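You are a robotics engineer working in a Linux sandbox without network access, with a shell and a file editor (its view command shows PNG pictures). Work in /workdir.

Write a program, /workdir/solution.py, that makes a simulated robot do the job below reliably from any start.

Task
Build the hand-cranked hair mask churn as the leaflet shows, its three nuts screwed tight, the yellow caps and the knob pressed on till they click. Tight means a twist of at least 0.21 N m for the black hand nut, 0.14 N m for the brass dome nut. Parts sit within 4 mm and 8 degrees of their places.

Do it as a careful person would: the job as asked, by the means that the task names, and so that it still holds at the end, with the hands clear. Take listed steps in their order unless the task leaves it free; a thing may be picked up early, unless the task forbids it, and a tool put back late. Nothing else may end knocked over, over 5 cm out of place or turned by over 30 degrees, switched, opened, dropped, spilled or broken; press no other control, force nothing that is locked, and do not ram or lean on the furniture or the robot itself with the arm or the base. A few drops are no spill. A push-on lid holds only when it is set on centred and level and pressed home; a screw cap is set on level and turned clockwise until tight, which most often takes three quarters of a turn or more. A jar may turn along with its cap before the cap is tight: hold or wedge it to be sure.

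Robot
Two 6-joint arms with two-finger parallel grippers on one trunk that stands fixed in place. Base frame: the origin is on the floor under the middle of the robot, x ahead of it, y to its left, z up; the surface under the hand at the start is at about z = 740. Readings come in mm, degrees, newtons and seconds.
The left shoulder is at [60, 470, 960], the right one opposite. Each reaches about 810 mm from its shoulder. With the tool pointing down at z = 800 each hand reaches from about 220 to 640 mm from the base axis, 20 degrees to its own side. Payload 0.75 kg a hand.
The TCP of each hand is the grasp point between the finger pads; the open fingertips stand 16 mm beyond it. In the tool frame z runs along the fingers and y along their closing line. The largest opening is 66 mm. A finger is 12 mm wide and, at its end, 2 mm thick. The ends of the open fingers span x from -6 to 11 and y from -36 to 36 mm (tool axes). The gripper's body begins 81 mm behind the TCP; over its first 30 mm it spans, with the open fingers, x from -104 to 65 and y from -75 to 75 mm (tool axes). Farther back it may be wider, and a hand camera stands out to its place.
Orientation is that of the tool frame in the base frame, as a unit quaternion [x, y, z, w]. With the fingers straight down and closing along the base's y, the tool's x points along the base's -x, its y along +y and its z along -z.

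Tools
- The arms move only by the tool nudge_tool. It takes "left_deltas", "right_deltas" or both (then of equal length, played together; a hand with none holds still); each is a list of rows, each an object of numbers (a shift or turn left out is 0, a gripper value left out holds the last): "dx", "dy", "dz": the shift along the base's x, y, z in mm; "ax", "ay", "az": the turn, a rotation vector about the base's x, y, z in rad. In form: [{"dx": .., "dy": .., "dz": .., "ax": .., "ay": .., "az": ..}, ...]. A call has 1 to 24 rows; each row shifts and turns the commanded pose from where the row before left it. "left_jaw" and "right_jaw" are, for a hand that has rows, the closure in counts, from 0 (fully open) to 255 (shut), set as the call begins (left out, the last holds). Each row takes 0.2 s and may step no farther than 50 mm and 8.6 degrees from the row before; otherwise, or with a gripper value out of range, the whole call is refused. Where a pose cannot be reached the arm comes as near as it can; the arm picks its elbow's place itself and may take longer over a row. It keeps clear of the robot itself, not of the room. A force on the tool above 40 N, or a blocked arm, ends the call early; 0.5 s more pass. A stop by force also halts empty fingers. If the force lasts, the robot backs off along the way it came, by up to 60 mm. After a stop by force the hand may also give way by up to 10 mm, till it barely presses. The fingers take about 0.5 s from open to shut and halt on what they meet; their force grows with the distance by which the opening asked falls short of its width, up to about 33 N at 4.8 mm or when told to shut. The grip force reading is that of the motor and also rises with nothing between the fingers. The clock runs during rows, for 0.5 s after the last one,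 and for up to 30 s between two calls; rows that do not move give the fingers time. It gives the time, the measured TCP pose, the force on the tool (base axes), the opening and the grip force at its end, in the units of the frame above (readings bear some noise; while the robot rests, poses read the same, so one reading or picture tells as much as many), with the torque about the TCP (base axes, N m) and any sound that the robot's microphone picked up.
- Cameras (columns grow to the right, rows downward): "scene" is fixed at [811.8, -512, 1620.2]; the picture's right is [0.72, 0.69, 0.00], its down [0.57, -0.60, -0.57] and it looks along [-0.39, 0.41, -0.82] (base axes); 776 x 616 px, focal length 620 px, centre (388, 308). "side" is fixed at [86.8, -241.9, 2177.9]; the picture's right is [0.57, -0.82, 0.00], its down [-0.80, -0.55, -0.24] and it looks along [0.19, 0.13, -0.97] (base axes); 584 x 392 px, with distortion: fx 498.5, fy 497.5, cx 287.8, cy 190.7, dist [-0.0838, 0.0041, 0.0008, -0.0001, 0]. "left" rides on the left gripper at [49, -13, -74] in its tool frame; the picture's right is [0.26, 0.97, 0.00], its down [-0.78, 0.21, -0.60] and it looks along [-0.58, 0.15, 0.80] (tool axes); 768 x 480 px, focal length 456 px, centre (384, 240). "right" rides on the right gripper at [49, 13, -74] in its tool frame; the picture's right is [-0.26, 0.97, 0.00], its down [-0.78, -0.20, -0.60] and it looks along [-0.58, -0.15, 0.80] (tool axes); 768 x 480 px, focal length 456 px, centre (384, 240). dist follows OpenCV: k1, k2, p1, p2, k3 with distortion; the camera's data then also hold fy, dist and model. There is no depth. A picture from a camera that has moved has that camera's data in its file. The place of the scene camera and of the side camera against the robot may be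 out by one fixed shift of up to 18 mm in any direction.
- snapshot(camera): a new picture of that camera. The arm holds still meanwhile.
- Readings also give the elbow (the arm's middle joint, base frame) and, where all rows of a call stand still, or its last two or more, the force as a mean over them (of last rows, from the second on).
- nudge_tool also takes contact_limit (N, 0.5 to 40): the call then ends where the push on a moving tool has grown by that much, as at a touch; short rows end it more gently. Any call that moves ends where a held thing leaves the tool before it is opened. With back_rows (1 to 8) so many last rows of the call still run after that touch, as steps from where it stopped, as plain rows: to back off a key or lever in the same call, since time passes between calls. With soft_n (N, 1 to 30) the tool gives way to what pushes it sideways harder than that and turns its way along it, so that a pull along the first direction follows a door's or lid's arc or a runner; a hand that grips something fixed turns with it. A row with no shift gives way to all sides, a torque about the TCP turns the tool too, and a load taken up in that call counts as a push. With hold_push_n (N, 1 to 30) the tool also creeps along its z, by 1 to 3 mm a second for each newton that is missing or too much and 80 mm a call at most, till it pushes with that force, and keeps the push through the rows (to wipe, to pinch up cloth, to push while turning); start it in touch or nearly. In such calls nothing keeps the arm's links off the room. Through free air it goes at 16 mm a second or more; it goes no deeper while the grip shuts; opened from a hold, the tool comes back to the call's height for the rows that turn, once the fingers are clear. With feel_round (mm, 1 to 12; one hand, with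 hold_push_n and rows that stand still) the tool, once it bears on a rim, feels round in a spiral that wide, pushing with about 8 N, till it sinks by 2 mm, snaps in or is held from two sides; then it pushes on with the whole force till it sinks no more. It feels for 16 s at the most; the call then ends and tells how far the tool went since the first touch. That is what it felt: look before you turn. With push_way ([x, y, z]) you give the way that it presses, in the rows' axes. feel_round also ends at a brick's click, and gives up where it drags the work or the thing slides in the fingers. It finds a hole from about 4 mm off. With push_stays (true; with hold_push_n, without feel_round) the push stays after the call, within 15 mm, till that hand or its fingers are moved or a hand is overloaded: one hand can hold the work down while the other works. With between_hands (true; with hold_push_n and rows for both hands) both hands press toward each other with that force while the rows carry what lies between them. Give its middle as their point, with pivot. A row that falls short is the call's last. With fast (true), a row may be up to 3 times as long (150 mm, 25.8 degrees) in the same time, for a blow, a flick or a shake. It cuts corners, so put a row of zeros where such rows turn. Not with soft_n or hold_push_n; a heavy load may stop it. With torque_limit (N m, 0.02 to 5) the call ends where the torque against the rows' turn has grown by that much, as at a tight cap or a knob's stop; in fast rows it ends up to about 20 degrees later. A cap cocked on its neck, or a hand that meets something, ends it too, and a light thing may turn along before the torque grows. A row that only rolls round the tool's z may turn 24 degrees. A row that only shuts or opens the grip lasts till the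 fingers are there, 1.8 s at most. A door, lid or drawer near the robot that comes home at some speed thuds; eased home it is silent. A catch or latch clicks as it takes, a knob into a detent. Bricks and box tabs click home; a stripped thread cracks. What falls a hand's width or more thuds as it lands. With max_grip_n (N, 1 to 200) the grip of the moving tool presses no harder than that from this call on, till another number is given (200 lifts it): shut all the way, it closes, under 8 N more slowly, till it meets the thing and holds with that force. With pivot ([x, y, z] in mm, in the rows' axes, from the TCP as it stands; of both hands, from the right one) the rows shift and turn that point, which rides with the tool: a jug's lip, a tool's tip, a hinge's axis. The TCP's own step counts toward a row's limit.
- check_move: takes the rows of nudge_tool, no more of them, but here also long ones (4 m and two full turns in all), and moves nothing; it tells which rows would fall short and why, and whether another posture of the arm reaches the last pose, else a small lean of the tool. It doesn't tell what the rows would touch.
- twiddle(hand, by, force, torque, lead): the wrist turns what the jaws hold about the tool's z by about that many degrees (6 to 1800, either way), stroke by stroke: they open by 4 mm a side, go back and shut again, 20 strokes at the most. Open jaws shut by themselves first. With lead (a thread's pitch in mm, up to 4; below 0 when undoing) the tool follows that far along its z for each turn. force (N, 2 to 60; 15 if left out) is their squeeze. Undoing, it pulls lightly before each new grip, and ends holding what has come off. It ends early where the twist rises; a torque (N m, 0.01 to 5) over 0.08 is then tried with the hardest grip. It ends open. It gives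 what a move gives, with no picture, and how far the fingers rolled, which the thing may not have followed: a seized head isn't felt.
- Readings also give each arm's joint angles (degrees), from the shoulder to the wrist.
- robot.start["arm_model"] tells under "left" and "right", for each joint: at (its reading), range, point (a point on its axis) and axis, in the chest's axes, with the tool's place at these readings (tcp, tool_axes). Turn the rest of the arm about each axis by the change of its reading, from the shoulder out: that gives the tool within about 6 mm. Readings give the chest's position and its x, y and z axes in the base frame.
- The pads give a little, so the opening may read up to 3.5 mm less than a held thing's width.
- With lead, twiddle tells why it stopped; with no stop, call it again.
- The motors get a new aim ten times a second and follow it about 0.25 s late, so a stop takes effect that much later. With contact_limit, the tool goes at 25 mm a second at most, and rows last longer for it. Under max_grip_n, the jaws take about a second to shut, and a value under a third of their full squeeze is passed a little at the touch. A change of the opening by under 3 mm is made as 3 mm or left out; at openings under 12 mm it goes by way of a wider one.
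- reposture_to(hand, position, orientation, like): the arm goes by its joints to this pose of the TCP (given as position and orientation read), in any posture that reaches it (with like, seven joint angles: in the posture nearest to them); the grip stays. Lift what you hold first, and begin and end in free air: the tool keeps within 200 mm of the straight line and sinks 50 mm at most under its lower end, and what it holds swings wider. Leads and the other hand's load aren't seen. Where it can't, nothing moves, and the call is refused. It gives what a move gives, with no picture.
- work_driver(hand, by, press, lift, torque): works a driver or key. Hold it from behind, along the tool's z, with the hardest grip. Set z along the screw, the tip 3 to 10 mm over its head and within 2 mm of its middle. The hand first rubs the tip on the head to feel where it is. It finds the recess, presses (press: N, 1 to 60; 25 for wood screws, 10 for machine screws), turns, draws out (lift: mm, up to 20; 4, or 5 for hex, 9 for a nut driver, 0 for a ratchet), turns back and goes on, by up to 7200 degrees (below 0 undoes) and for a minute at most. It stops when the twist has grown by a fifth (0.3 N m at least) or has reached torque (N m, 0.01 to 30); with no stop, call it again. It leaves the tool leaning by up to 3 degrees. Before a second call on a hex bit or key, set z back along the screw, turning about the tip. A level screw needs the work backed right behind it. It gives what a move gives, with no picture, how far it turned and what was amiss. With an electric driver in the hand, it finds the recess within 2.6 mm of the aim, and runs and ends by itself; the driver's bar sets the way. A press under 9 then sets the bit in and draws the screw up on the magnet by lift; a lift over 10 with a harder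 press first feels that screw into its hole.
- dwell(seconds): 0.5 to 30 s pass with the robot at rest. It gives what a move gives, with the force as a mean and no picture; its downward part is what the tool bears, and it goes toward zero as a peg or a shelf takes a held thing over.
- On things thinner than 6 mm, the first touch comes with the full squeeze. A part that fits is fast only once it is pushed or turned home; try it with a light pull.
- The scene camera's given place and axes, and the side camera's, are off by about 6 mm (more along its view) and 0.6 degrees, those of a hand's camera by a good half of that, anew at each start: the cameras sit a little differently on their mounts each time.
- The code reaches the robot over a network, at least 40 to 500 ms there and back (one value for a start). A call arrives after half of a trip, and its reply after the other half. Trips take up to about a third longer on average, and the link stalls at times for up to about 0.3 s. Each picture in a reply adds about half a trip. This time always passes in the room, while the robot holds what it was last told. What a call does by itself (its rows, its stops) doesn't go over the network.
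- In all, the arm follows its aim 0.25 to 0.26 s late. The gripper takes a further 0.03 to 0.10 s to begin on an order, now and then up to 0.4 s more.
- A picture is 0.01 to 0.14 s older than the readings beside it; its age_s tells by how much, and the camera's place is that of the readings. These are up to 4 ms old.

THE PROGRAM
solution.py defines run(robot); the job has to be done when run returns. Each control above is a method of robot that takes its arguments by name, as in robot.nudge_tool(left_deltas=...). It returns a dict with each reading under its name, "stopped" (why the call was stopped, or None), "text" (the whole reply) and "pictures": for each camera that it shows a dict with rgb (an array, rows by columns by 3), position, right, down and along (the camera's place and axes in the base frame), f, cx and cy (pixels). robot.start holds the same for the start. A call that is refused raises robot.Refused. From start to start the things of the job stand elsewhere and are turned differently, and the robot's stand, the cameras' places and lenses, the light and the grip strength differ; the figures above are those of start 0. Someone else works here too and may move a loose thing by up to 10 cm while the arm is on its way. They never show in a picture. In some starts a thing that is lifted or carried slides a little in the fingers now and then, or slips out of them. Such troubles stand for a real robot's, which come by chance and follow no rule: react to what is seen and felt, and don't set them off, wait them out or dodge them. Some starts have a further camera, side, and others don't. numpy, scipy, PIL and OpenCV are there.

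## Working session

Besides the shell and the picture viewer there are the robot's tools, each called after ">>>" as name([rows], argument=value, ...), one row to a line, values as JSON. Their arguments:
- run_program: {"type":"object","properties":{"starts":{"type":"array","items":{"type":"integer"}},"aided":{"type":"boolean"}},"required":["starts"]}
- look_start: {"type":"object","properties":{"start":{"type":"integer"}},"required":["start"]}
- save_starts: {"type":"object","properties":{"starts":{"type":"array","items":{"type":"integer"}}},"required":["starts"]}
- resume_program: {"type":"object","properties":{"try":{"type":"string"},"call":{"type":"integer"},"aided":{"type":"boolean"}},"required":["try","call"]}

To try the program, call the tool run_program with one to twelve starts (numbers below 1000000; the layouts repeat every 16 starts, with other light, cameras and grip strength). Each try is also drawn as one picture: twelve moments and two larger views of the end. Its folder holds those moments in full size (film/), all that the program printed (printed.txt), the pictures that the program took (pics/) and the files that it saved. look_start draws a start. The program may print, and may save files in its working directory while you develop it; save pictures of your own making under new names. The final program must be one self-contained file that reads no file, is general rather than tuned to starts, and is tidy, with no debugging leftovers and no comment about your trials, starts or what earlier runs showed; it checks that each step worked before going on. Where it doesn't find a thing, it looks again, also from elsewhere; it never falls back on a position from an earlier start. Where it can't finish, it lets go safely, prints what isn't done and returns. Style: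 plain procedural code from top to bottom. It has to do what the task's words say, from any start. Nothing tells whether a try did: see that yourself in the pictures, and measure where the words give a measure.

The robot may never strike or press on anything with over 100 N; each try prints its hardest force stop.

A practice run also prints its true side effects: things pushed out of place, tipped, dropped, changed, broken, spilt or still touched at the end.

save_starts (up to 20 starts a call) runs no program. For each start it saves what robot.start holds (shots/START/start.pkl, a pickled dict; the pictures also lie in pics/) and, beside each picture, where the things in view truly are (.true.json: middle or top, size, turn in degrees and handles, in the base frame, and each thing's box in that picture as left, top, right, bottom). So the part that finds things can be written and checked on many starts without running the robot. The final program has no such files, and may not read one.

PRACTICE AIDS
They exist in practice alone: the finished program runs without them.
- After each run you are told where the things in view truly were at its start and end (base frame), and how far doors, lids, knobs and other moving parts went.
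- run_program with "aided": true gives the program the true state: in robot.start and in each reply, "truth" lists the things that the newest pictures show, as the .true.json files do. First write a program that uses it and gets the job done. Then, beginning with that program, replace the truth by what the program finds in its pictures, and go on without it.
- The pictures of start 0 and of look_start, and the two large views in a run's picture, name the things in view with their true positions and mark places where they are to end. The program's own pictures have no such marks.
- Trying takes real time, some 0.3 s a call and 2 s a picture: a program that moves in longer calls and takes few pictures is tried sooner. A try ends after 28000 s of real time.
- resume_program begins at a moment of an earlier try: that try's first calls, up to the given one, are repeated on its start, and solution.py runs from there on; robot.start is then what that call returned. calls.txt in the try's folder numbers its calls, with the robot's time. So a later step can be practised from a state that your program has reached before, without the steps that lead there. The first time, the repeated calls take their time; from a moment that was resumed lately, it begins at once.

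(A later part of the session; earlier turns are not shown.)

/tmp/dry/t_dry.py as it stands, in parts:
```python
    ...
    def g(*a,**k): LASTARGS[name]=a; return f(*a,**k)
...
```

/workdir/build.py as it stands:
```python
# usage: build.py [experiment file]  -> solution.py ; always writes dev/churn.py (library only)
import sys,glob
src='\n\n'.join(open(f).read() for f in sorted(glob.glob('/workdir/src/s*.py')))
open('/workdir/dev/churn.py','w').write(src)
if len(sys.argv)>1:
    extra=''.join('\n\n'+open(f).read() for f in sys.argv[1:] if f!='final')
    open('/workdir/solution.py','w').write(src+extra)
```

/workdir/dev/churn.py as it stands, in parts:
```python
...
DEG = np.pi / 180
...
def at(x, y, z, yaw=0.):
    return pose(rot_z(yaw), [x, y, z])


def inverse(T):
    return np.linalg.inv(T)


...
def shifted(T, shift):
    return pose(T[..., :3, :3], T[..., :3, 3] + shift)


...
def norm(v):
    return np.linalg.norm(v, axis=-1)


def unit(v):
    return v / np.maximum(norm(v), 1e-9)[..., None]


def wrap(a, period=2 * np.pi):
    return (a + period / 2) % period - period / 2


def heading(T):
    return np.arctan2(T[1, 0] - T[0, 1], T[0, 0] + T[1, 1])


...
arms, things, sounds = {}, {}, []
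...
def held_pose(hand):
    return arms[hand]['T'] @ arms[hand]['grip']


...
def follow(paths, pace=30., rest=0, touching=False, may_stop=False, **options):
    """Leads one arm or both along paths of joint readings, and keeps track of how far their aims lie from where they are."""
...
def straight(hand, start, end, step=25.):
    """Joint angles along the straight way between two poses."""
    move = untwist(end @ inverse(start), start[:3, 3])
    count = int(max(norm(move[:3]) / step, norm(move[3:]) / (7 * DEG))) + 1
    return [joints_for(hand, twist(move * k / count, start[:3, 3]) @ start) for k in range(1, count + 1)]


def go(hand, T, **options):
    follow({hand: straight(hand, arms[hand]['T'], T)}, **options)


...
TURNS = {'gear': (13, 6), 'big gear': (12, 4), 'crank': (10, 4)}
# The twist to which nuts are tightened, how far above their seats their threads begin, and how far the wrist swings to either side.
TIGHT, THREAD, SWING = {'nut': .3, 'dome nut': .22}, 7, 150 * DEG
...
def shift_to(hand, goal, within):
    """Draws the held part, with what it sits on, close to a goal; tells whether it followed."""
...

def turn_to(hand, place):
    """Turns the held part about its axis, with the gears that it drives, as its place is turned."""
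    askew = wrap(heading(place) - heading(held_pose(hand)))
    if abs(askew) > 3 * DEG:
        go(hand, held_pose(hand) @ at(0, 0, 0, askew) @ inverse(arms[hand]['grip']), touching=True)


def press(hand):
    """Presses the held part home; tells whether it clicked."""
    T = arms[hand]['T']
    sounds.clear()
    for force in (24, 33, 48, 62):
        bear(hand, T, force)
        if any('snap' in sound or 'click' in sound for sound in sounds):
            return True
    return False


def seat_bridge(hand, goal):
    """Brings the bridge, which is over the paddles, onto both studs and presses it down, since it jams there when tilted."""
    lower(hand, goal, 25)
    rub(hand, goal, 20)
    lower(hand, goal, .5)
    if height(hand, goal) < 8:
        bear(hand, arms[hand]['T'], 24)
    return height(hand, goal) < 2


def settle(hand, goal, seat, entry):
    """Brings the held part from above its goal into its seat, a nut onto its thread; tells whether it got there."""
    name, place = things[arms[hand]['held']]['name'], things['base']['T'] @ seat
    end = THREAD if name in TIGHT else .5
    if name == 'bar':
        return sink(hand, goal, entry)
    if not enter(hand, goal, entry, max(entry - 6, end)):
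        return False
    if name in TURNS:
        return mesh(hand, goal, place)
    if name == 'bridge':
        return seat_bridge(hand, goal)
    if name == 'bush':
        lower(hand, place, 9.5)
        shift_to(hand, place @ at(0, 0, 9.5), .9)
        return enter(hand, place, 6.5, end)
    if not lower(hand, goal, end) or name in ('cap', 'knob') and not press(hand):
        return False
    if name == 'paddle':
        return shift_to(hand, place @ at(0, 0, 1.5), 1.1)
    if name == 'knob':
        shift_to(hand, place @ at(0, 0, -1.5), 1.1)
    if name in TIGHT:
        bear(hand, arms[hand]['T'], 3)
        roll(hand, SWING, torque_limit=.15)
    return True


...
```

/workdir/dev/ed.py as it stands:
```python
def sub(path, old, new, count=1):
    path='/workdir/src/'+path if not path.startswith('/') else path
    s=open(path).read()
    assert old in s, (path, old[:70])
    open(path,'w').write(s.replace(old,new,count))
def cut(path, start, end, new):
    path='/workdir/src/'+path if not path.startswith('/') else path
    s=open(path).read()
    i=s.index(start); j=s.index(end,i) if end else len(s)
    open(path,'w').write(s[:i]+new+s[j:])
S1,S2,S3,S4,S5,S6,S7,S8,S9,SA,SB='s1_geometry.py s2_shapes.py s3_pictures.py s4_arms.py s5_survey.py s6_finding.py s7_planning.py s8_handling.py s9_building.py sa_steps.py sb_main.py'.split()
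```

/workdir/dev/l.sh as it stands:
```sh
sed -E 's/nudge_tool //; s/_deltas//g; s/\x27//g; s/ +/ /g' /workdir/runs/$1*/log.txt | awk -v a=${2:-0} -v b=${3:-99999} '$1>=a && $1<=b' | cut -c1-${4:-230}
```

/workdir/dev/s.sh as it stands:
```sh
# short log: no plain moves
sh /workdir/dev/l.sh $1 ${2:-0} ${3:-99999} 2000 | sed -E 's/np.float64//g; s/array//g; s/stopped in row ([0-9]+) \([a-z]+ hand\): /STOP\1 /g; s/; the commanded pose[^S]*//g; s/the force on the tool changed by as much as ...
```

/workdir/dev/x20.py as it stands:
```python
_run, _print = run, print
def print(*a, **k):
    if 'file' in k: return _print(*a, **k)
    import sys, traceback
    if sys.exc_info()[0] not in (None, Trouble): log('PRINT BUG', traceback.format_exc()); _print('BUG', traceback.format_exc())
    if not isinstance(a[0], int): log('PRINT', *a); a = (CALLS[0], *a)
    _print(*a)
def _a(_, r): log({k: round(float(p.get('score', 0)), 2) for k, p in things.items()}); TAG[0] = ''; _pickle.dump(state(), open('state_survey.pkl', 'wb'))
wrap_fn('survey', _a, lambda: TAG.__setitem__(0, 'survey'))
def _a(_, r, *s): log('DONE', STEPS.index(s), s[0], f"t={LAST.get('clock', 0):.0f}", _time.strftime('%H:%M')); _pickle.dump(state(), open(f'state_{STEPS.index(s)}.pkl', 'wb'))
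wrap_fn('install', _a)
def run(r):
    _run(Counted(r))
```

```bash
cd /workdir; export OMP_NUM_THREADS=1; cat > /tmp/e.py <<'EOF'
import sys; sys.path.insert(0,'/workdir/dev')
from ed import *
cut(SA,'def turn_to(','def press(','''def turn_to(hand, place):
    """Turns the held part, with the gears that it drives, as its place is turned; a swing to either side centres their backlash."""
    arm, T = arms[hand], held_pose(hand)
    askew, play = wrap(heading(place) - heading(T)), BACKLASH.get(things[arm['held']]['name'], 0) * DEG
    if play or abs(askew) > 3 * DEG:
        path = [T @ at(0, 0, 0, askew + angle) @ inverse(arm['grip']) for angle in (-askew, play, -play, 0)]
        follow({hand: [q for start, end in zip(path, path[1:]) for q in straight(hand, start, end, 3)] }, rest=1, touching=True, may_stop=True)


''')
sub(SA,'''        path = [T @ at(0, 0, 0, askew + angle) @ inverse(arm['grip']) for angle in (-askew, play, -play, 0)]
        follow({hand: [q for start, end in zip(path, path[1:]) for q in straight(hand, start, end, 3)] }, rest=1, touching=True, may_stop=True)
''','''        for angle in (play, -play, 0) if play else (0,):
            go(hand, T @ at(0, 0, 0, askew + angle) @ inverse(arm['grip']), touching=True, may_stop=True)
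''')
sub(SA,'''    if play or abs(askew) > 3 * DEG:
        for angle in (play, -play, 0) if play else (0,):
            go(hand, T @ at(0, 0, 0, askew + angle) @ inverse(arm['grip']), touching=True, may_stop=True)
''','''    for angle in (play, -play, 0) if play else [0] * int(abs(askew) > 3 * DEG):
        go(hand, T @ at(0, 0, 0, askew + angle) @ inverse(arm['grip']), touching=True, may_stop=True)
''')
sub(SA,"# The twist to which nuts","# How many degrees these parts turn to either side before the paddles follow.\nBACKLASH = {'big gear': 5, 'crank': 6.5}\n# The twist to which nuts")
sub(SA,'''    if name == 'knob':
        shift_to(hand, place @ at(0, 0, -1.5), 1.1)
''','''    if name == 'knob':
        crank_back(hand, goal, place @ at(0, 0, -1.5))
''')
sub(SA,'def seat_bridge(','''def crank_back(hand, goal, place):
    """Draws the crank by its knob to its place; if it has swung far, first beyond that by the backlash."""
    way = (place - goal)[:3, 3] * [1, 1, 0]
    if norm(way) > 5:
        shift_to(hand, shifted(place, 5 * unit(way)), 1.1)
    shift_to(hand, place, 1.1)


def seat_bridge(''')
EOF
python3 /tmp/e.py && python3 build.py && grep -n -A22 "^def turn_to" src/sa*.py; sed -n 1,60p dev/t_dry.py; grep -n "^REACH" -r src
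```

```text
183:def turn_to(hand, place):
184-    """Turns the held part, with the gears that it drives, as its place is turned; a swing to either side centres their backlash."""
185-    arm, T = arms[hand], held_pose(hand)
186-    askew, play = wrap(heading(place) - heading(T)), BACKLASH.get(things[arm['held']]['name'], 0) * DEG
187-    for angle in (play, -play, 0) if play else [0] * int(abs(askew) > 3 * DEG):
188-        go(hand, T @ at(0, 0, 0, askew + angle) @ inverse(arm['grip']), touching=True, may_stop=True)
189-
190-
191-def press(hand):
192-    """Presses the held part home; tells whether it clicked."""
193-    T = arms[hand]['T']
194-    sounds.clear()
195-    for force in (24, 33, 48, 62):
196-        bear(hand, T, force)
197-        if any('snap' in sound or 'click' in sound for sound in sounds):
198-            return True
199-    return False
200-
201-
202-def crank_back(hand, goal, place):
203-    """Draws the crank by its knob to its place; if it has swung far, first beyond that by the backlash."""
204-    way = (place - goal)[:3, 3] * [1, 1, 0]
205-    if norm(way) > 5:
# whole flow with a perfect mock robot and perfect sight: reports planning dead ends, reach and hand collisions
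from lib import *
import time, traceback
OUT=[]; N=dict(rows=0,calls=0,strokes=0); WARN={}
def warn(text,value):
    key=(text,traceback.extract_stack()[-3].name+'<'+'<'.join(f.name for f in traceback.extract_stack()[-4:-7:-1])); WARN[key]=min(WARN.get(key,1e9),value)
def setq(h,q): arms[h].update(q=np.array(q),T=tool_at(h,q))
def follow_(paths,pace=30.,rest=0,touching=False,may_stop=False,jaw=None,**o):
    N['calls']+=1
    for h,path in paths.items():
        rows,_=rows_along(h,path,pace); N['rows']+=len(rows)+rest
        if jaw is not None: arms[h]['width']=jaw
        qs=np.vstack([np.linspace(a,b,int(np.abs(b-a).max()/DEG/2)+2) for a,b in zip([arms[h]['q'],*path],path)]); T=np.array([tool_at(h,q) for q in qs])
        if len(paths)==1:
            H=heights(apart(arms[h]['held'])); r=headroom(H,T,BODY).min()
            if r<3: warn('body',r)
            r=headroom(H,T,np.vstack(finger_corners(CLAW,arms[h]['width']))).min()
            if r<-1 and not arms[h]['held']: warn('claw',r)
            o=arms[other(h)]; d=norm(T[:,None,:3,3]-T[:,None,:3,2]*np.array([0,80,160])[:,None]-apply(o['T'],[0,0,-80])).min()
            if d<130: warn('hands',d)
        if qs[:,2].min()<12.5*DEG: warn('reach',qs[:,2].min()/DEG)
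        if qs[:,4].min()<8*DEG: warn('wrist',qs[:,4].min()/DEG)
        if np.abs(qs[:,3]).max()>130*DEG or np.abs(qs[:,5]).max()>175*DEG: warn('roll',-np.abs(qs[:,[3,5]]).max()/DEG)
        setq(h,path[-1])
    return True
def nearest(h):
    p=apply(arms[h]['T'],[0,0,10]); return min((q for k,q in things.items() if k!='mat'),key=lambda q:norm(apply(q['T'],q['skin'])-p).min()-3*(q['name']=='base'))
def set_jaw_(h,w,**o): N['calls']+=1; arms[h]['width']=w if w else WIDTH[0]
def send_(rows,jaw=None,**o):
    for h in rows: arms[h]['width']=28 if any(norm(middle(things[k])-arms[h]['T'][:3,3])<25 for k in ('nut','nut 2')) else 7
    return True
def roll_(h,to,pace=23,torque_limit=None):
    q=arms[h]['q'].copy(); q[5]=to; setq(h,q)
    if torque_limit in (.12,.1): N['strokes']+=1; return N['strokes']%2
    return torque_limit in (None,.15)
def grip_(v):
    a=arms[v['hand']]; things[a['held']]['T']=a['T']@a['grip']; return True
def part_(views,key,*a,**k):
    things[key]['share']=1
    if things[key].get('placed'): things[key]['T']=seated(key,things[key]['placed'][2])
    return True
WIDTH=[0]; _pick=pick; _slide=slide_base
def pick_(key,hand,grasp):
    WIDTH[0]=HOLDS[things[key]['name']][0][4]-1; OUT.append(f"{key[:3]}:{hand[0].upper()}{np.degrees(np.arctan2(-grasp[2,0],-grasp[2,2])):.0f}"); _pick(key,hand,grasp)
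def slide_(goal): OUT.append(f"[{goal[0,3]:.0f},{goal[1,3]:.0f},{np.degrees(heading(goal)):.0f}]"); _slide(goal)
C.follow,C.set_jaw,C.send,C.roll,C.check_grip,C.check_part,C.pick,C.slide_base=follow_,set_jaw_,send_,roll_,grip_,part_,pick_,slide_
C.look=lambda h:dict(hand=h); C.check_churn=lambda *a,**k:True; C.press=lambda h:True; C.refined=lambda *a:dict(share=0); C.bear=lambda *a:0
C.shows_well=lambda *a:not chance(.1)
C.search=lambda key,near:things[key].update(lost=False)
def pr(s):
    if sys.exc_info()[0] is not Trouble: traceback.print_exc()
    OUT.append("!!"+s+"@"+"<".join(f.name for f in traceback.extract_tb(sys.exc_info()[2])[:0:-1]))
    if os.environ.get("STOP"): pickle.dump((dict(things),{h:dict(a) for h,a in arms.items()},LASTARGS),open(f"/tmp/stop_{i}.pkl","wb")); raise KeyboardInterrupt
C.print=pr
RNG=np.random.default_rng(int(os.environ.get('FAULT',0)))
def chance(p): return bool(os.environ.get('FAULT')) and RNG.random()<p
C.wrong_way_round=lambda *a:np.float64(-.07)
if os.environ.get('FAULT'):
    _lower=C.lower
    C.lower=lambda h,g,l:(_lower(h,g,l+6) and False) if chance(.25) else _lower(h,g,l)
src/s7_planning.py:27:REACH = 588.
```

```bash
cd /workdir; export OMP_NUM_THREADS=1; cat > /tmp/e.py <<'EOF'
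import sys; sys.path.insert(0,'/workdir/dev')
from ed import *
sub(SA,'''    for angle in (play, -play, 0) if play else [0] * int(abs(askew) > 3 * DEG):
        go(hand, T @ at(0, 0, 0, askew + angle) @ inverse(arm['grip']), touching=True, may_stop=True)
''','''    if play or abs(askew) > 3 * DEG:
        for angle in (play, -play, 0) if play else (0,):
            go(hand, T @ at(0, 0, 0, askew + angle) @ inverse(arm['grip']), touching=True, may_stop=True)
''')
EOF
python3 /tmp/e.py && python3 build.py && cd dev && (python3 t_dry.py 4 > /tmp/d1.txt 2>&1 & python3 t_dry.py 13 > /tmp/d2.txt 2>&1; wait); cat /tmp/d1.txt /tmp/d2.txt | cut -c1-900; python3 - <<'EOF'
from lib import *
calls=[]
C.shift_to=lambda h,g,w: calls.append(g[:3,3].round(1))
C.crank_back('left',at(10,1,2),at(0,0,-1.5)); print(calls); calls.clear(); C.crank_back('left',at(2,1,2),at(0,0,-1.5)); print(calls)
EOF
cd ..; sh dev/b.sh dev/x20.py && rm -rf dev/src_052 && cp -r src dev/src_052
```

```text
4 4 [] 62 {'rows': 3855, 'calls': 553, 'strokes': 6} [464,-39,90] pot:L20 bar:L25 pad:L30 pad:L20 <<claw -4 line_up<close_in<pick<pick_>> sle:L5 sle:R10 sle:L10 bri:R25 nut:R-0 nut:L-0 nut:R-0 col:R10 bus:L30 bus:L-45 gea:R15 gea:R-30 cap:R20 cap:R-110 cap:R50 big:R15 cra:R10 [460,-75,90] dom:R-0 kno:R-110 kno:R50
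13 13 [] 62 {'rows': 4329, 'calls': 600, 'strokes': 6} [463,42,-90] pot:L15 bar:L20 pad:L20 <<claw -8 travel<close_in<pick<pick_>> pad:L20 <<claw -3 line_up<close_in<pick<pick_>> sle:L5 sle:L-0 sle:R15 [463,70,-90] bri:L5 <<claw -2 line_up<close_in<pick<pick_>> [459,10,-90] nut:R-0 nut:R-10 nut:L-0 col:R35 bus:L-35 bus:R-40 gea:R25 gea:R20 cap:R25 cap:R20 big:R10 big:L20 cra:R35 [460,70,-90] dom:R-0 dom:L-0 kno:R50
[array([-5. , -0.5, -1.5]), array([ 0. ,  0. , -1.5])]
[array([ 0. ,  0. , -1.5])]
ok <function run at 0x7fd2b2900900>
```

>>> run_program(starts=[52,61])

```text
start 52: the program ran to its end; ended at 2438 s after 1008 calls; force stops 1, the hardest at 40 N; side effects: none; picture: runs/052_start52/film.png
truly, at the start (base frame, mm): churn base middle [493.0, -40.0, 808.0], turned -90.0 degrees; enamel pot middle [553.0, 168.0, 783.0], turned -102.0 degrees; pivot bar middle [600.0, 318.0, 768.0], turned 144.0 degrees; wire paddle middle [421.0, 142.0, 800.0], turned 93.0 degrees; black sleeve middle [408.0, 310.0, 789.0], turned -90.0 degrees; brass bush middle [291.0, 220.0, 751.0], turned 152.0 degrees; small gear middle [443.0, -384.0, 754.0], turned -26.0 degrees; wire paddle middle [388.0, 391.0, 792.0], turned 152.0 degrees; black sleeve middle [343.0, 310.0, 789.0], turned -90.0 degrees; brass bush middle [476.0, 296.0, 755.0], turned -22.0 degrees; small gear middle [339.0, -473.0, 746.0], turned 178.0 degrees; green bridge middle [353.0, -40.0, 791.0], turned -90.0 degrees; steel collar middle [454.0, -268.0, 752.0], turned -180.0 degrees; big gear middle [558.0, -245.0, 770.0], turned -90.0 degrees; crank arm middle [403.0, -245.0, 761.0], turned -90.0 degrees; yellow shaft cap middle [279.0, -402.0, 749.0], turned 90.0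 degrees
truly, at the end (base frame, mm): churn base middle [452.0, -77.0, 808.0], turned -90.0 degrees; enamel pot middle [452.0, -52.0, 801.0], turned -130.0 degrees; pivot bar middle [451.0, -53.0, 790.0], turned 89.0 degrees; wire paddle middle [451.0, -73.0, 834.0], turned -176.0 degrees; black sleeve middle [451.0, -183.0, 807.0], turned -161.0 degrees; brass bush middle [451.0, -34.0, 856.0], turned -115.0 degrees; small gear middle [451.0, -73.0, 870.0], turned 3.0 degrees; wire paddle middle [451.0, -33.0, 834.0], turned 179.0 degrees; black sleeve middle [452.0, 28.0, 807.0], turned -77.0 degrees; small gear middle [451.0, -34.0, 870.0], turned 88.0 degrees; green bridge middle [451.0, -78.0, 883.0], turned -90.0 degrees; steel collar middle [451.0, -123.0, 860.0], turned -179.0 degrees; big gear middle [451.0, -122.0, 886.0], turned 86.0 degrees; crank arm middle [431.0, -122.0, 911.0], turned 178.0 degrees; yellow shaft cap middle [451.0, -33.0, 883.0], turned -86.0 degrees; black hand nut middle [453.0, 28.0, 864.0], turned 100.0 degrees
1008 The churn is built.

start 61: the program ran to its end; ended at 2574 s after 1246 calls; force stops 0; side effects: none; picture: runs/052_start61/film.png
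truly, at the start (base frame, mm): churn base middle [562.0, 29.0, 808.0], turned 92.0 degrees; enamel pot middle [550.0, 232.0, 783.0], turned -90.0 degrees; pivot bar middle [556.0, 377.0, 768.0], turned 86.0 degrees; wire paddle middle [389.0, 205.0, 800.0], turned 52.0 degrees; black sleeve middle [408.0, 360.0, 789.0], turned -90.0 degrees; brass bush middle [286.0, 106.0, 751.0], turned -113.0 degrees; small gear middle [492.0, -401.0, 752.0], turned 164.0 degrees; wire paddle middle [615.0, 368.0, 800.0], turned 95.0 degrees; black sleeve middle [343.0, 360.0, 789.0], turned -90.0 degrees; brass bush middle [492.0, 442.0, 748.0], turned 50.0 degrees; small gear middle [327.0, -319.0, 754.0], turned -85.0 degrees; green bridge middle [353.0, 10.0, 791.0], turned -90.0 degrees; steel collar middle [452.0, -191.0, 752.0], turned -72.0 degrees; big gear middle [559.0, -241.0, 770.0], turned 87.0 degrees; crank arm middle [399.0, -215.0, 761.0], turned 102.0 degrees; yellow shaft cap middle [617.0, -367.0, 755.0], turned 111.0 degrees
truly, at the end (base frame, mm): churn base middle [451.0, 78.0, 808.0], turned 89.0 degrees; enamel pot middle [450.0, 53.0, 801.0], turned -123.0 degrees; pivot bar middle [450.0, 53.0, 790.0], turned 89.0 degrees; wire paddle middle [450.0, 33.0, 834.0], turned 91.0 degrees; black sleeve middle [453.0, 184.0, 807.0], turned -120.0 degrees; small gear middle [449.0, 32.0, 870.0], turned -90.0 degrees; wire paddle middle [451.0, 73.0, 834.0], turned 90.0 degrees; black sleeve middle [449.0, -26.0, 807.0], turned -150.0 degrees; brass bush middle [451.0, 72.0, 856.0], turned 51.0 degrees; small gear middle [450.0, 73.0, 870.0], turned 180.0 degrees; green bridge middle [451.0, 78.0, 883.0], turned 89.0 degrees; steel collar middle [452.0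, 122.0, 860.0], turned -136.0 degrees; big gear middle [452.0, 123.0, 886.0], turned -91.0 degrees; crank arm middle [472.0, 123.0, 911.0], turned -1.0 degrees; yellow shaft cap middle [449.0, 32.0, 884.0], turned -173.0 degrees; black hand nut middle [449.0, -27.0, 864.0], turned -79.0 degrees
343 Trouble: the bridge has slipped out of the right hand.
375 found bridge 0.71 [278.7 -34.1 788.9] tilt 3 was [313.6 -54.7 938.7]
412 Trouble: the nut is not where it was.
436 found nut 0.64 [249.2 -91.6 747. ] tilt 0 was [ 287.8 -101.1  749.4]
730 Trouble: the bush 2 has slipped out of the right hand.
757 found bush 2 0.81 [271.  100.  751.5] tilt 90 was [286.5 102.6 789.6]
766 Trouble: the bush 2 has slipped out of the left hand.
793 found bush 2 0.77 [265.7 105.4 753.5] tilt 91 was [271.4  98.9 785.5]
806 Trouble: the bush 2 has slipped out of the left hand.
827 found bush 2 0.74 [287.2 158.2 751.7] tilt 52 was [312.  142.  788.3]
1246 The churn is built.
```

```bash
cd /workdir; for r in 052_start52 052_start61; do echo $r; grep -E "heard|torque_limit': 0.(3|22)" runs/$r/log.txt | cut -c1-170; grep -E "DONE|PRINT|slid" runs/$r/log.txt | cut -c1-100 | tr '\n' ';'; echo; done; grep -n -i -E "force on|above 40|blocked" runs/052_start52/log.txt | cut -c1-330
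```

```text
052_start52
459   nudge_tool {'left_deltas': 24, 'torque_limit': 0.3} t=1139 l p=[455.3  68.7 880.9] F=[ 3.3 -3.1  4.4] w=28.2 g=32.5 stopped in row 9 (left hand): the torque grew by
539   nudge_tool {'right_deltas': 24, 'torque_limit': 0.3} t=1338 r p=[ 455.8 -144.1  878.7] F=[3.7 4.2 4.2] w=28.9 g=32.5 stopped in row 16 (right hand): the torque grew
730   nudge_tool {'right_deltas': 9} t=1794 r p=[454.2 -37.  894.6] F=[3.8 4.2 3.4] w=16.8 g=33.3 stopped in row 8 (right hand): the force on the tool passed its limit at
775   nudge_tool {'right_deltas': 10} t=1897 r p=[449.9   2.  894.1] F=[ 6.4 11.6 27.5] w=16.6 g=32.9  heard: snap
954   nudge_tool {'right_deltas': 24, 'torque_limit': 0.22} t=2305 r p=[ 450.8 -123.7  934. ] F=[4.  2.9 2.9] w=22.6 g=33.6 stopped in row 7 (right hand): the torque grew
998   nudge_tool {'right_deltas': 8} t=2415 r p=[ 409.2 -124.2  935.6] F=[ 3.3  1.9 27.4] w=20.9 g=33.2  heard: snap
73 slid [495.4 -38.9 748. ] [463.4 -38.9 748. ] [459.9 -37.5 748.3] 582 585;105 DONE 0 pot t=278 04:03;152 DONE 1 bar t=394 04:07;191 DONE 2 paddle t=495 04:10;222 DONE 3 paddle t=572 04:12;279 DONE 4 sleeve t=696 04:16;316 DONE 5 sleeve t=776 04:19;357 DONE 6 bridge t=882 04:22;463 DONE 7 nut t=1144 04:31;543 DONE 8 nut t=1344 04:39;577 DONE 9 collar t=1412 04:42;606 DONE 10 bush t=1482 04:44;639 DONE 11 bush t=1554 04:46;671 DONE 12 gear t=1635 04:48;703 DONE 13 gear t=1712 04:52;736 DONE 14 cap t=1803 04:54;780 DONE 15 cap t=1905 04:58;825 DONE 16 big gear t=2010 05:02;854 DONE 17 crank t=2074 05:04;883 slid [457.7 -37.1 748.8] [457.7 -73.1 748.8] [454.4 -76.3 748.8] 606 555;957 DONE 18 dome nut t=2309 05:15;1005 DONE 19 knob t=2426 05:19;1008 PRINT The churn is built.;
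052_start61
343   nudge_tool {'right_deltas': 24} t=680 r p=[311.6 -56.7 923.2] F=[-0.7 -2.  -1.3] w=0.0 g=26.1 stopped in row 8 (right hand): the held thing left the tool; the comma
514   nudge_tool {'right_deltas': 24, 'torque_limit': 0.3} t=1053 r p=[ 454.3 -155.6  877.2] F=[0.7 0.2 1.1] w=28.8 g=33.3 stopped in row 4 (right hand): the torque grew 
642   nudge_tool {'left_deltas': 24, 'torque_limit': 0.3} t=1313 l p=[455.2 103.  878. ] F=[ 5.1 -4.9  4.6] w=28.1 g=33.5 stopped in row 13 (left hand): the torque grew b
959   nudge_tool {'right_deltas': 9} t=1992 r p=[452.6 -10.7 894.1] F=[ 9.2 11.9 31.1] w=16.7 g=33.0  heard: snap
987   nudge_tool {'right_deltas': 9} t=2040 r p=[453.5 -50.1 894.9] F=[ 7.3  8.4 26.1] w=16.7 g=32.9  heard: snap
1199   nudge_tool {'left_deltas': 24, 'torque_limit': 0.22} t=2470 l p=[452.2 123.  928.8] F=[ 3.4 -5.   4.4] w=22.3 g=32.9 stopped in row 7 (left hand): the torque grew 
1236   nudge_tool {'right_deltas': 13} t=2556 r p=[496.3 111.8 933.4] F=[ 4.   3.4 25.5] w=20.9 g=33.0  heard: snap
71 slid [562.2  26.2 747.8] [462.2  38.2 747.8] [459.8  38.3 747.8] 583 584;99 DONE 0 pot t=215 04:02;145 DONE 1 bar t=310 04:05;179 DONE 2 paddle t=381 04:07;216 DONE 3 paddle t=455 04:09;250 DONE 4 sleeve t=508 04:11;307 DONE 5 sleeve t=605 04:14;331 slid [461.2  39.  747.3] [461.2 -49.  747.3] [457.2 -53.7 748.4] 592 635;343 PRINT Trouble: the bridge has slipped out of the right hand.;409 DONE 6 bridge t=831 04:20;412 PRINT Trouble: the nut is not where it was.;518 DONE 7 nut t=1057 04:28;546 slid [454.4 -54.4 747.3] [458.4 -10.4 747.3] [456.3  -5.2 747. ] 556 611;646 DONE 8 nut t=1317 04:37;681 DONE 9 collar t=1382 04:39;719 DONE 10 bush t=1454 04:41;730 PRINT Trouble: the bush 2 has slipped out of the right hand.;766 PRINT Trouble: the bush 2 has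 slipped out of the left hand.;806 PRINT Trouble: the bush 2 has slipped out of the left hand.;874 DONE 11 bush t=1827 04:49;902 DONE 12 gear t=1882 04:50;937 DONE 13 gear t=1950 04:53;964 DONE 14 cap t=1996 04:55;992 DONE 15 cap t=2043 04:57;1046 DONE 16 big gear t=2160 05:01;1078 DONE 17 crank t=2231 05:04;1111 slid [455.7  -5.8 747.6] [455.7  70.2 747.6] [451.4  75.7 747.4] 601 555;1203 DONE 18 dome nut t=2474 05:14;1244 DONE 19 knob t=2566 05:17;1246 PRINT The churn is built.;
1010:730   nudge_tool {'right_deltas': 9} t=1794 r p=[454.2 -37.  894.6] F=[3.8 4.2 3.4] w=16.8 g=33.3 stopped in row 8 (right hand): the force on the tool passed its limit at 40 N (the readings are from after the stop); the commanded pose is now the measured one heard: snap
```

View /workdir/runs/052_start52/film.png

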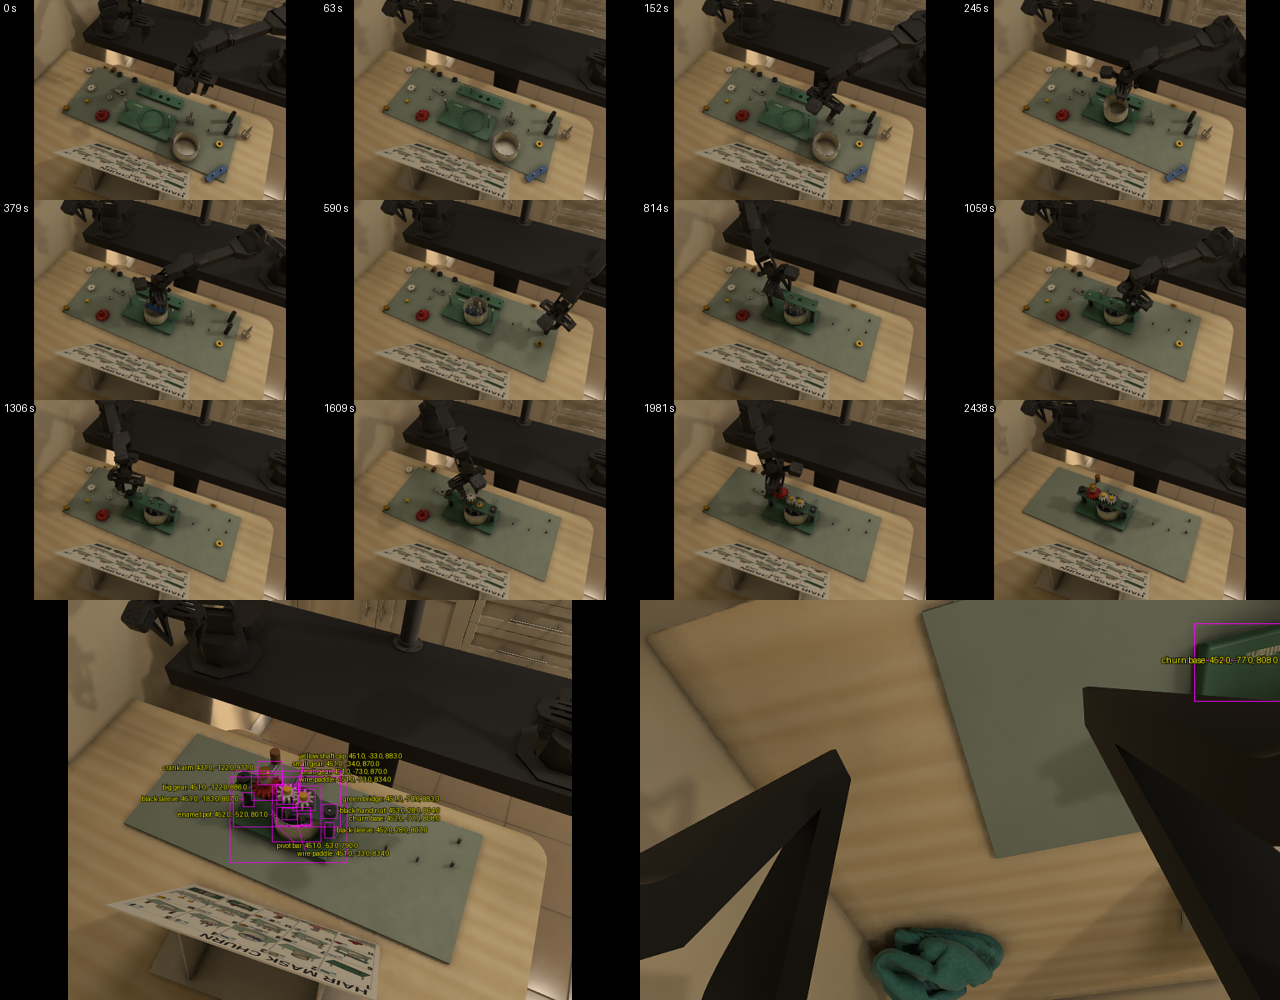

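View /workdir/runs/052_start61/film.png

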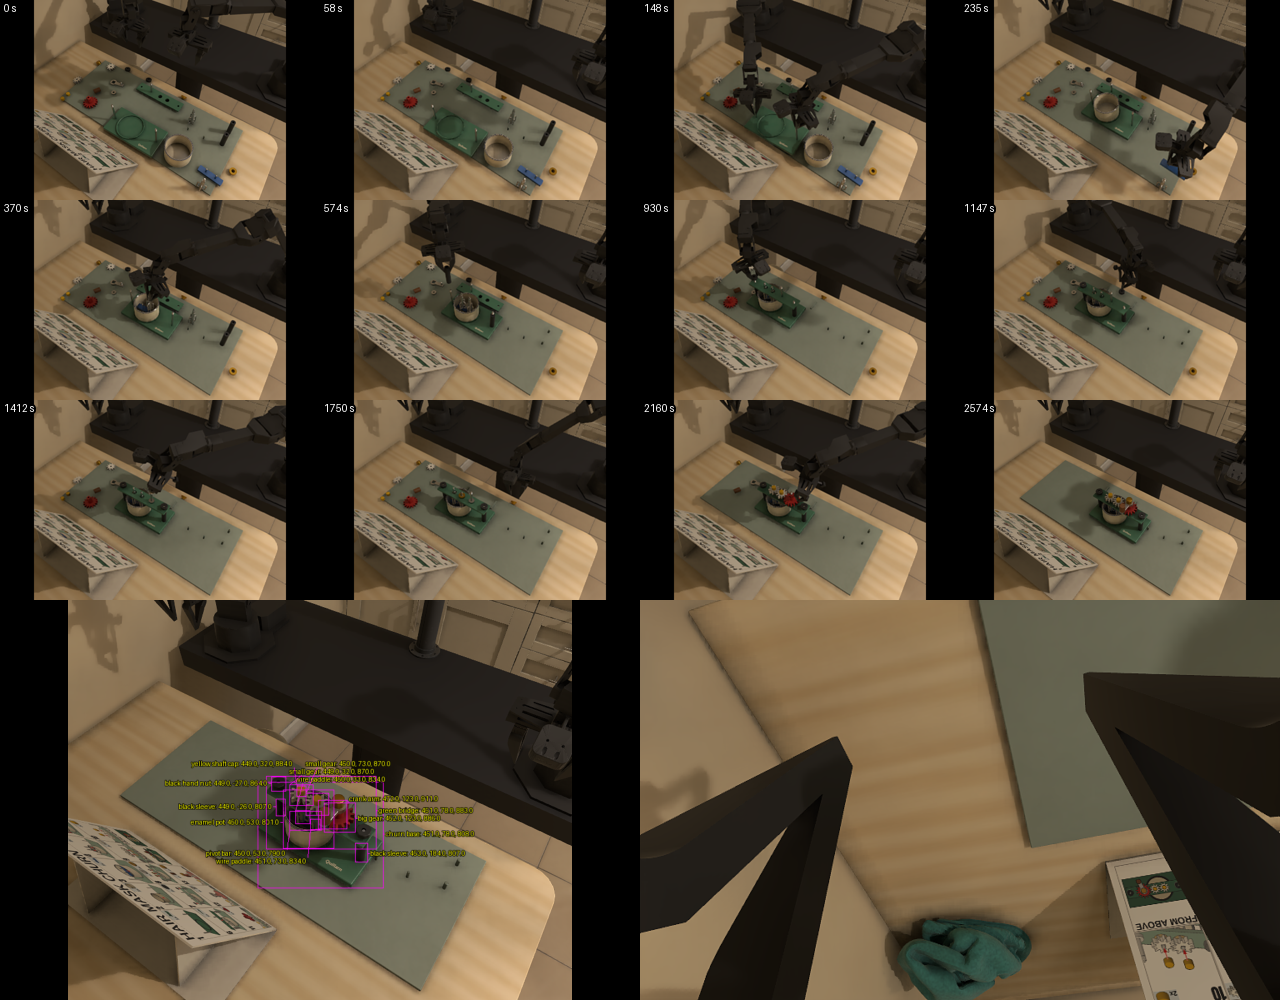

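```bash
cd /workdir; sh dev/l.sh 052_start61 719 732 200; echo ...; sh dev/l.sh 052_start61 757 767 200; echo ...;  sh dev/l.sh 052_start61 793 807 200; echo ...; sh dev/s.sh 052_start61 827 874 170; grep -n -A3 "'bush'" src/s7*.py src/s2*.py | cut -c1-260 | head -30
```

```text
719 churn True (np.float64(0.71), 792) [-0.5 0.2 0.3] [ 0.1 0.3 -0.1] z -0.3
719 part bush True 0.82 [-0. -0.8 -0.5] [-0.1 -0.2 -0. ] at [ 5.8 -0. 101. ] tool [ 1.1 17.7 42.4]
719 verify bush 0.82 mine [ 5. 0. 108.8] yaw 89.8 tilt 0.0
719 DONE 10 bush t=1454 04:41
719 plan bush 2 [455.3 -4.2] 4.7 [(right, np.float64(4.7), tilt, -40, array([455.7, -49.6, 849. ]))]
720 {left: 24} t=1460 l p=[ 359.7 330. 1034.5] F=[ 4.4 -2.1 0.3] w=65.7 g=0.1 
721 {left: 8} t=1462 l p=[ 288.9 402.4 1041.4] F=[ 4.5 -1.8 0.5] w=65.7 g=0.1 
722 {right: 24, right_jaw: 0} t=1468 r p=[405.3 -83.9 960.9] F=[-4.7 -5.1 0. ] w=65.9 g=0.0 
723 {right: 17, right_jaw: 0} t=1472 r p=[278.1 126.1 807.7] F=[-3.3 -9.6 1.2] w=65.9 g=0.0 
724 part bush 2 True 0.77 [ 0.5 -0.4 -0.9] [-0.2 -0.1 -0.3] at [-108.5 -162.4 -2.4] tool [-44.9 15. 46.8]
725 {right: 5, right_jaw: 100} t=1474 r p=[283.3 103.2 813.3] F=[ 3.6 11.7 -2.1] w=39.9 g=0.0 
726 {right: 4} t=1475 r p=[279.7 102.1 787.2] F=[0.1 1.7 2.2] w=39.9 g=0.0 
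727 {right: 7} t=1477 r p=[280.7 101.6 773.2] F=[-0.1 0.8 2.3] w=39.9 g=0.0 
728 {right: 2} t=1478 r p=[280.7 101.5 766.3] F=[ 0. -0.8 2.2] w=39.9 g=0.0 
729 {right: 1, max_grip_n: 200, right_jaw: 255} t=1479 r p=[280.3 100.9 763.9] F=[-2.7 -5.6 2.1] w=25.8 g=32.9 
730 {right: 6} t=1482 r p=[280.7 101.9 803.6] F=[ 2.2 5.7 -0.5] w=0.0 g=26.2 stopped in row 6 (right hand): the held thing left the tool; the commanded pose is now the measured one 
730 PRINT Trouble: the bush 2 has slipped out of the right hand.
731 {right: 1, right_jaw: 201} t=1482 r p=[279.5 101.7 803.6] F=[0.2 0.4 0.4] w=14.0 g=0.0 
732 {right: 4} t=1484 r p=[279.5 100.6 852.3] F=[ 0.3 1.5 -3.1] w=14.0 g=0.1 
...
757 {right: 8} t=1540 r p=[ 293.6 -394.5 1042.3] F=[4. 2. 2.3] w=65.8 g=0.0 
757 found bush 2 0.81 [271. 100. 751.5] tilt 90 was [286.5 102.6 789.6]
757 plan bush 2 [455.3 -4.2] 11.8 [(left, np.float64(3.3), tilt, 90, array([320. , 155.2, 761.9])), (right, np.float64(5.5), tilt, -50, array([455.7, -49.6, 849. ]))]
757 plan bush 2 [455.3 71.8] 12.0 [(left, np.float64(3.2), tilt, 90, array([320. , 7.2, 761.9])), (right, np.float64(5.8), tilt, 50, array([455.2, 26.8, 849.2]))]
757 plan bush 2 [455.3 -44.2] 11.8 [(left, np.float64(3.3), tilt, 90, array([320. , 155.2, 761.9])), (right, np.float64(5.5), tilt, -40, array([455.2, -89.2, 849.2]))]
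758 {left: 24, left_jaw: 0} t=1568 l p=[322.2 142.7 861.5] F=[-3.2 4.3 1.4] w=65.7 g=0.1 
759 {left: 7, left_jaw: 0} t=1569 l p=[282.4 89. 789.3] F=[-2.6 4.1 2.3] w=65.7 g=0.1 
760 part bush 2 True 0.75 [-1.4 -0.3 0. ] [-0. 0. -0.3] at [-110.2 -180. 3.3] tool [-13.5 38.4 7.8]
761 {left: 4, left_jaw: 100} t=1571 l p=[267.8 96.5 836.6] F=[ 3.6 -6.4 -2.7] w=39.8 g=0.1 
762 {left: 5} t=1573 l p=[266.5 93.3 786.4] F=[ 0.2 -0.6 2.5] w=39.8 g=0.0 
763 {left: 7} t=1575 l p=[267.2 94. 773.6] F=[ 0. -0.2 3.4] w=39.8 g=0.0 
764 {left: 3} t=1576 l p=[267.1 94. 765. ] F=[1. 0.5 2.1] w=39.8 g=0.0 
765 {left: 1, max_grip_n: 200, left_jaw: 255} t=1577 l p=[267.1 94. 764.7] F=[-0.4 0.5 7.2] w=25.9 g=32.8 
766 {left: 6} t=1579 l p=[268.9 93.2 798.8] F=[-1.4 2.9 -0.2] w=0.0 g=26.0 stopped in row 5 (left hand): the held thing left the tool; the commanded pose is now the measured one 
766 PRINT Trouble: the bush 2 has slipped out of the left hand.
767 {left: 1, left_jaw: 201} t=1580 l p=[268.9 93.1 798.9] F=[-1.6 3.5 -0.7] w=14.0 g=0.2 
...
793 {right: 7} t=1635 r p=[ 292.4 -394.5 1041.5] F=[3.7 0.5 1.9] w=65.8 g=0.1 
793 found bush 2 0.77 [265.7 105.4 753.5] tilt 91 was [271.4 98.9 785.5]
793 plan bush 2 [455.3 -4.2] 12.8 [(left, np.float64(4.2), tilt, 100, array([320. , 155.2, 761.9])), (right, np.float64(5.5), tilt, -50, array([455.7, -49.6, 849. ]))]
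793 plan bush 2 [455.3 71.8] 12.6 [(left, np.float64(3.8), tilt, 100, array([320. , 7.2, 761.9])), (right, np.float64(5.8), tilt, 50, array([455.2, 26.8, 849.2]))]
793 plan bush 2 [455.3 -44.2] 12.7 [(left, np.float64(4.2), tilt, 100, array([320. , 155.2, 761.9])), (right, np.float64(5.5), tilt, -40, array([455.2, -89.2, 849.2]))]
794 {left: 24, left_jaw: 0} t=1661 l p=[330.3 177.5 873.2] F=[-3.5 3. 0.8] w=65.9 g=0.1 
795 {left: 8, left_jaw: 0} t=1663 l p=[297.7 121.4 795.7] F=[-3.8 3.4 1.7] w=65.9 g=0.2 
796 part bush 2 True 0.73 [-0.2 0. -0.4] [ 0.3 -0.4 1.2] at [-115.7 -183.8 4.9] tool [-20.7 37.5 -26. ]
797 {left: 2} t=1665 l p=[297.7 120. 822.6] F=[ 0. -0.7 -2.6] w=65.9 g=0.1 
798 {left: 3, left_jaw: 100} t=1666 l p=[262.8 102.4 813.1] F=[ 3.5 -4.8 -1.6] w=40.0 g=0.1 
799 {left: 4} t=1667 l p=[263.6 102.9 785.9] F=[-0.1 0.4 3.2] w=40.0 g=0.1 
800 {left: 7} t=1669 l p=[265.6 97.9 775.8] F=[-3.4 5.1 1.4] w=40.0 g=0.2 
801 {left: 7} t=1671 l p=[263.5 102.7 775.1] F=[-1.7 4. 2.1] w=40.0 g=0.0 
802 {left: 7} t=1673 l p=[264.2 101.5 775.8] F=[-2. 3. 2.3] w=40.0 g=0.1 
803 {left: 3} t=1674 l p=[264.2 100.1 766.7] F=[-2.1 3.9 2.6] w=40.0 g=0.2 
804 {left: 1, max_grip_n: 200, left_jaw: 255} t=1675 l p=[264.4 99. 766.4] F=[-2.7 4.7 2.6] w=25.8 g=33.4 
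805 {left: 6} t=1677 l p=[264.4 99.3 806. ] F=[ 0.6 -0.4 -4.8] w=25.8 g=33.0 
806 {left: 11} t=1680 l p=[314.3 137.1 801.7] F=[-0.7 0.3 1.2] w=0.0 g=25.8 stopped in row 9 (left hand): the held thing left the tool; the commanded pose is now the measured one 
806 PRINT Trouble: the bush 2 has slipped out of the left hand.
807 {left: 1, left_jaw: 201} t=1681 l p=[314.3 137.1 801.7] F=[-0.9 -0.8 -0.5] w=14.0 g=0.1 
...
827 found bush 2 0.74 [287.2 158.2 751.7] tilt 52 was [312. 142. 788.3]
827 plan bush 2 [455.3 -4.2] 8.7 [(left, (2.5), tilt, -35, ([318., 158., 748.])), (right, (3.1), tilt, 30, ([455.7, -49.6, 849. ]))]
830 part bush 2 True 0.88 [ 0.3 0.1 -0.7] [-0.7 -0.5 -1. ] at [-164.8 -161.2 -1.9] tool [30.1 69.2 54.3]
836 {left: 1, max_grip_n: 200, left_jaw: 255} t=1757 l p=[284.1 157.1 767.7] F=[-1.3 3.2 2.4] w=26.3 g=33.0 
840 grip True ((0.74), 181) [-0.1 0.2 0.1] [-0.1 0.4 -0.6]
842 hover 9 [ 0.7 -0.1 9.1]
843 lower -1 True [ 0.9 -0.1 -0.1] [-3.9 4.8 4.5]
852 part bush 2 True 0.77 [ 0.5 0.1 -1. ] [ 0. 0.1 -0. ] at [-163.3 -136.4 -1.4] tool [-6.3 20.2 39.3]
856 {right: 1, max_grip_n: 200, right_jaw: 255} t=1798 r p=[317.9 158.6 775.8] F=[-3.8 -9.9 2.2] w=26.3 g=33.1 
859 grip True ((0.8), 165) [-0.8 -0.1 0.2] [ 0. -0.4 -0.2]
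859 churn True ((0.73), 826) [ 0.5 -1.1 0.3] [-0.2 -0.2 -0.1] z -0.0
859 part paddle 2 True 0.6 [0.5 0.2 0. ] [-0. 0.3 -1.4] at [45.8 -0.1 34. ] tool [-13. 66.6 159. ]
862 hover 41 [-0. -0.2 42. ]
863 grip True ((0.79), 165) [-0. 0.1 0.2] [-0.2 0.1 0.6]
863 churn True ((0.7), 372) [ 0. -0.3 -0. ] [-0. -0. 0.1] z -0.0
863 aimed bush 2 right [ 0.3 -0.5 41.9] mine [ 45.1 0.6 150.7] yaw -121.8 tilt 0.7 | host mine [45.8 0.2 85.5] yaw 178.7 tilt 0.4 | cam [ 74.2 -33.7 71.1]
865 lower 27 True [ 1.1 -1. 27. ] [0.4 1. 2.7]
865 lower 27 True [ 1.1 -1. 27. ] [0.4 1. 2.7]
867 lower 9.5 True [ 0.6 -1.1 8.4] [0.5 0.5 1.8]
868 shifted [-0.2 -0.3 -1.1]
869 lower 0.5 True [-0.3 -0.1 -1.1] [ 0.6 -0.9 1.8]
869 lower 0.5 True [-0.3 -0.1 -1.1] [ 0.6 -0.9 1.8]
874 churn True ((0.7), 1185) [-0.5 -1. -0.3] [-0.1 0.1 0.1] z -0.3
874 part bush 2 True 0.78 [ 0.8 1.1 -0.9] [ 0.5 -0.2 0. ] at [ 43.9 0.8 100.6] tool [-4.9 18.2 42.9]
874 verify bush 2 0.78 mine [ 45. 0. 108.8] yaw -119.8 tilt 0.0
874 DONE 11 bush t=1827 04:49
874 plan gear 2 [455.4 -6.6] 2.3 [(right, (2.3), tilt, 20, ([455.4, -11.5, 863.7]))]
src/s7_planning.py:39:         'bush': [(0, 0, z, 3, 28, 15) for z in (7, 9)],
src/s7_planning.py-40-         'gear': [(0, 0, z, 4, 47, 36) for z in (2, 4)],
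src/s7_planning.py-41-         'cap': [(0, 0, z, 5, 18, 15) for z in (2, 4)],
src/s7_planning.py-42-         'big gear': [(0, 0, 16, 8, 24, 15)],
--
src/s2_shapes.py:114:    kind('bush', 'brass', [solid(circle(8.9), 0, 6.5, [circle(6.4)]), solid(circle(14), 6.5, 14.5, [circle(6.4)])],
src/s2_shapes.py-115-         count=2, rests=(0, 54, 90, 180)),
src/s2_shapes.py-116-    kind('gear', 'white', [solid(toothed(10, [(14.8, 2.46), (19.7, 2.7), (23.5, .83)]), 0, 12, [box(8.6, 8.6)])],
src/s2_shapes.py-117-         count=2, period=180, teeth=10, falls=(90,), spins=(18,)),
```

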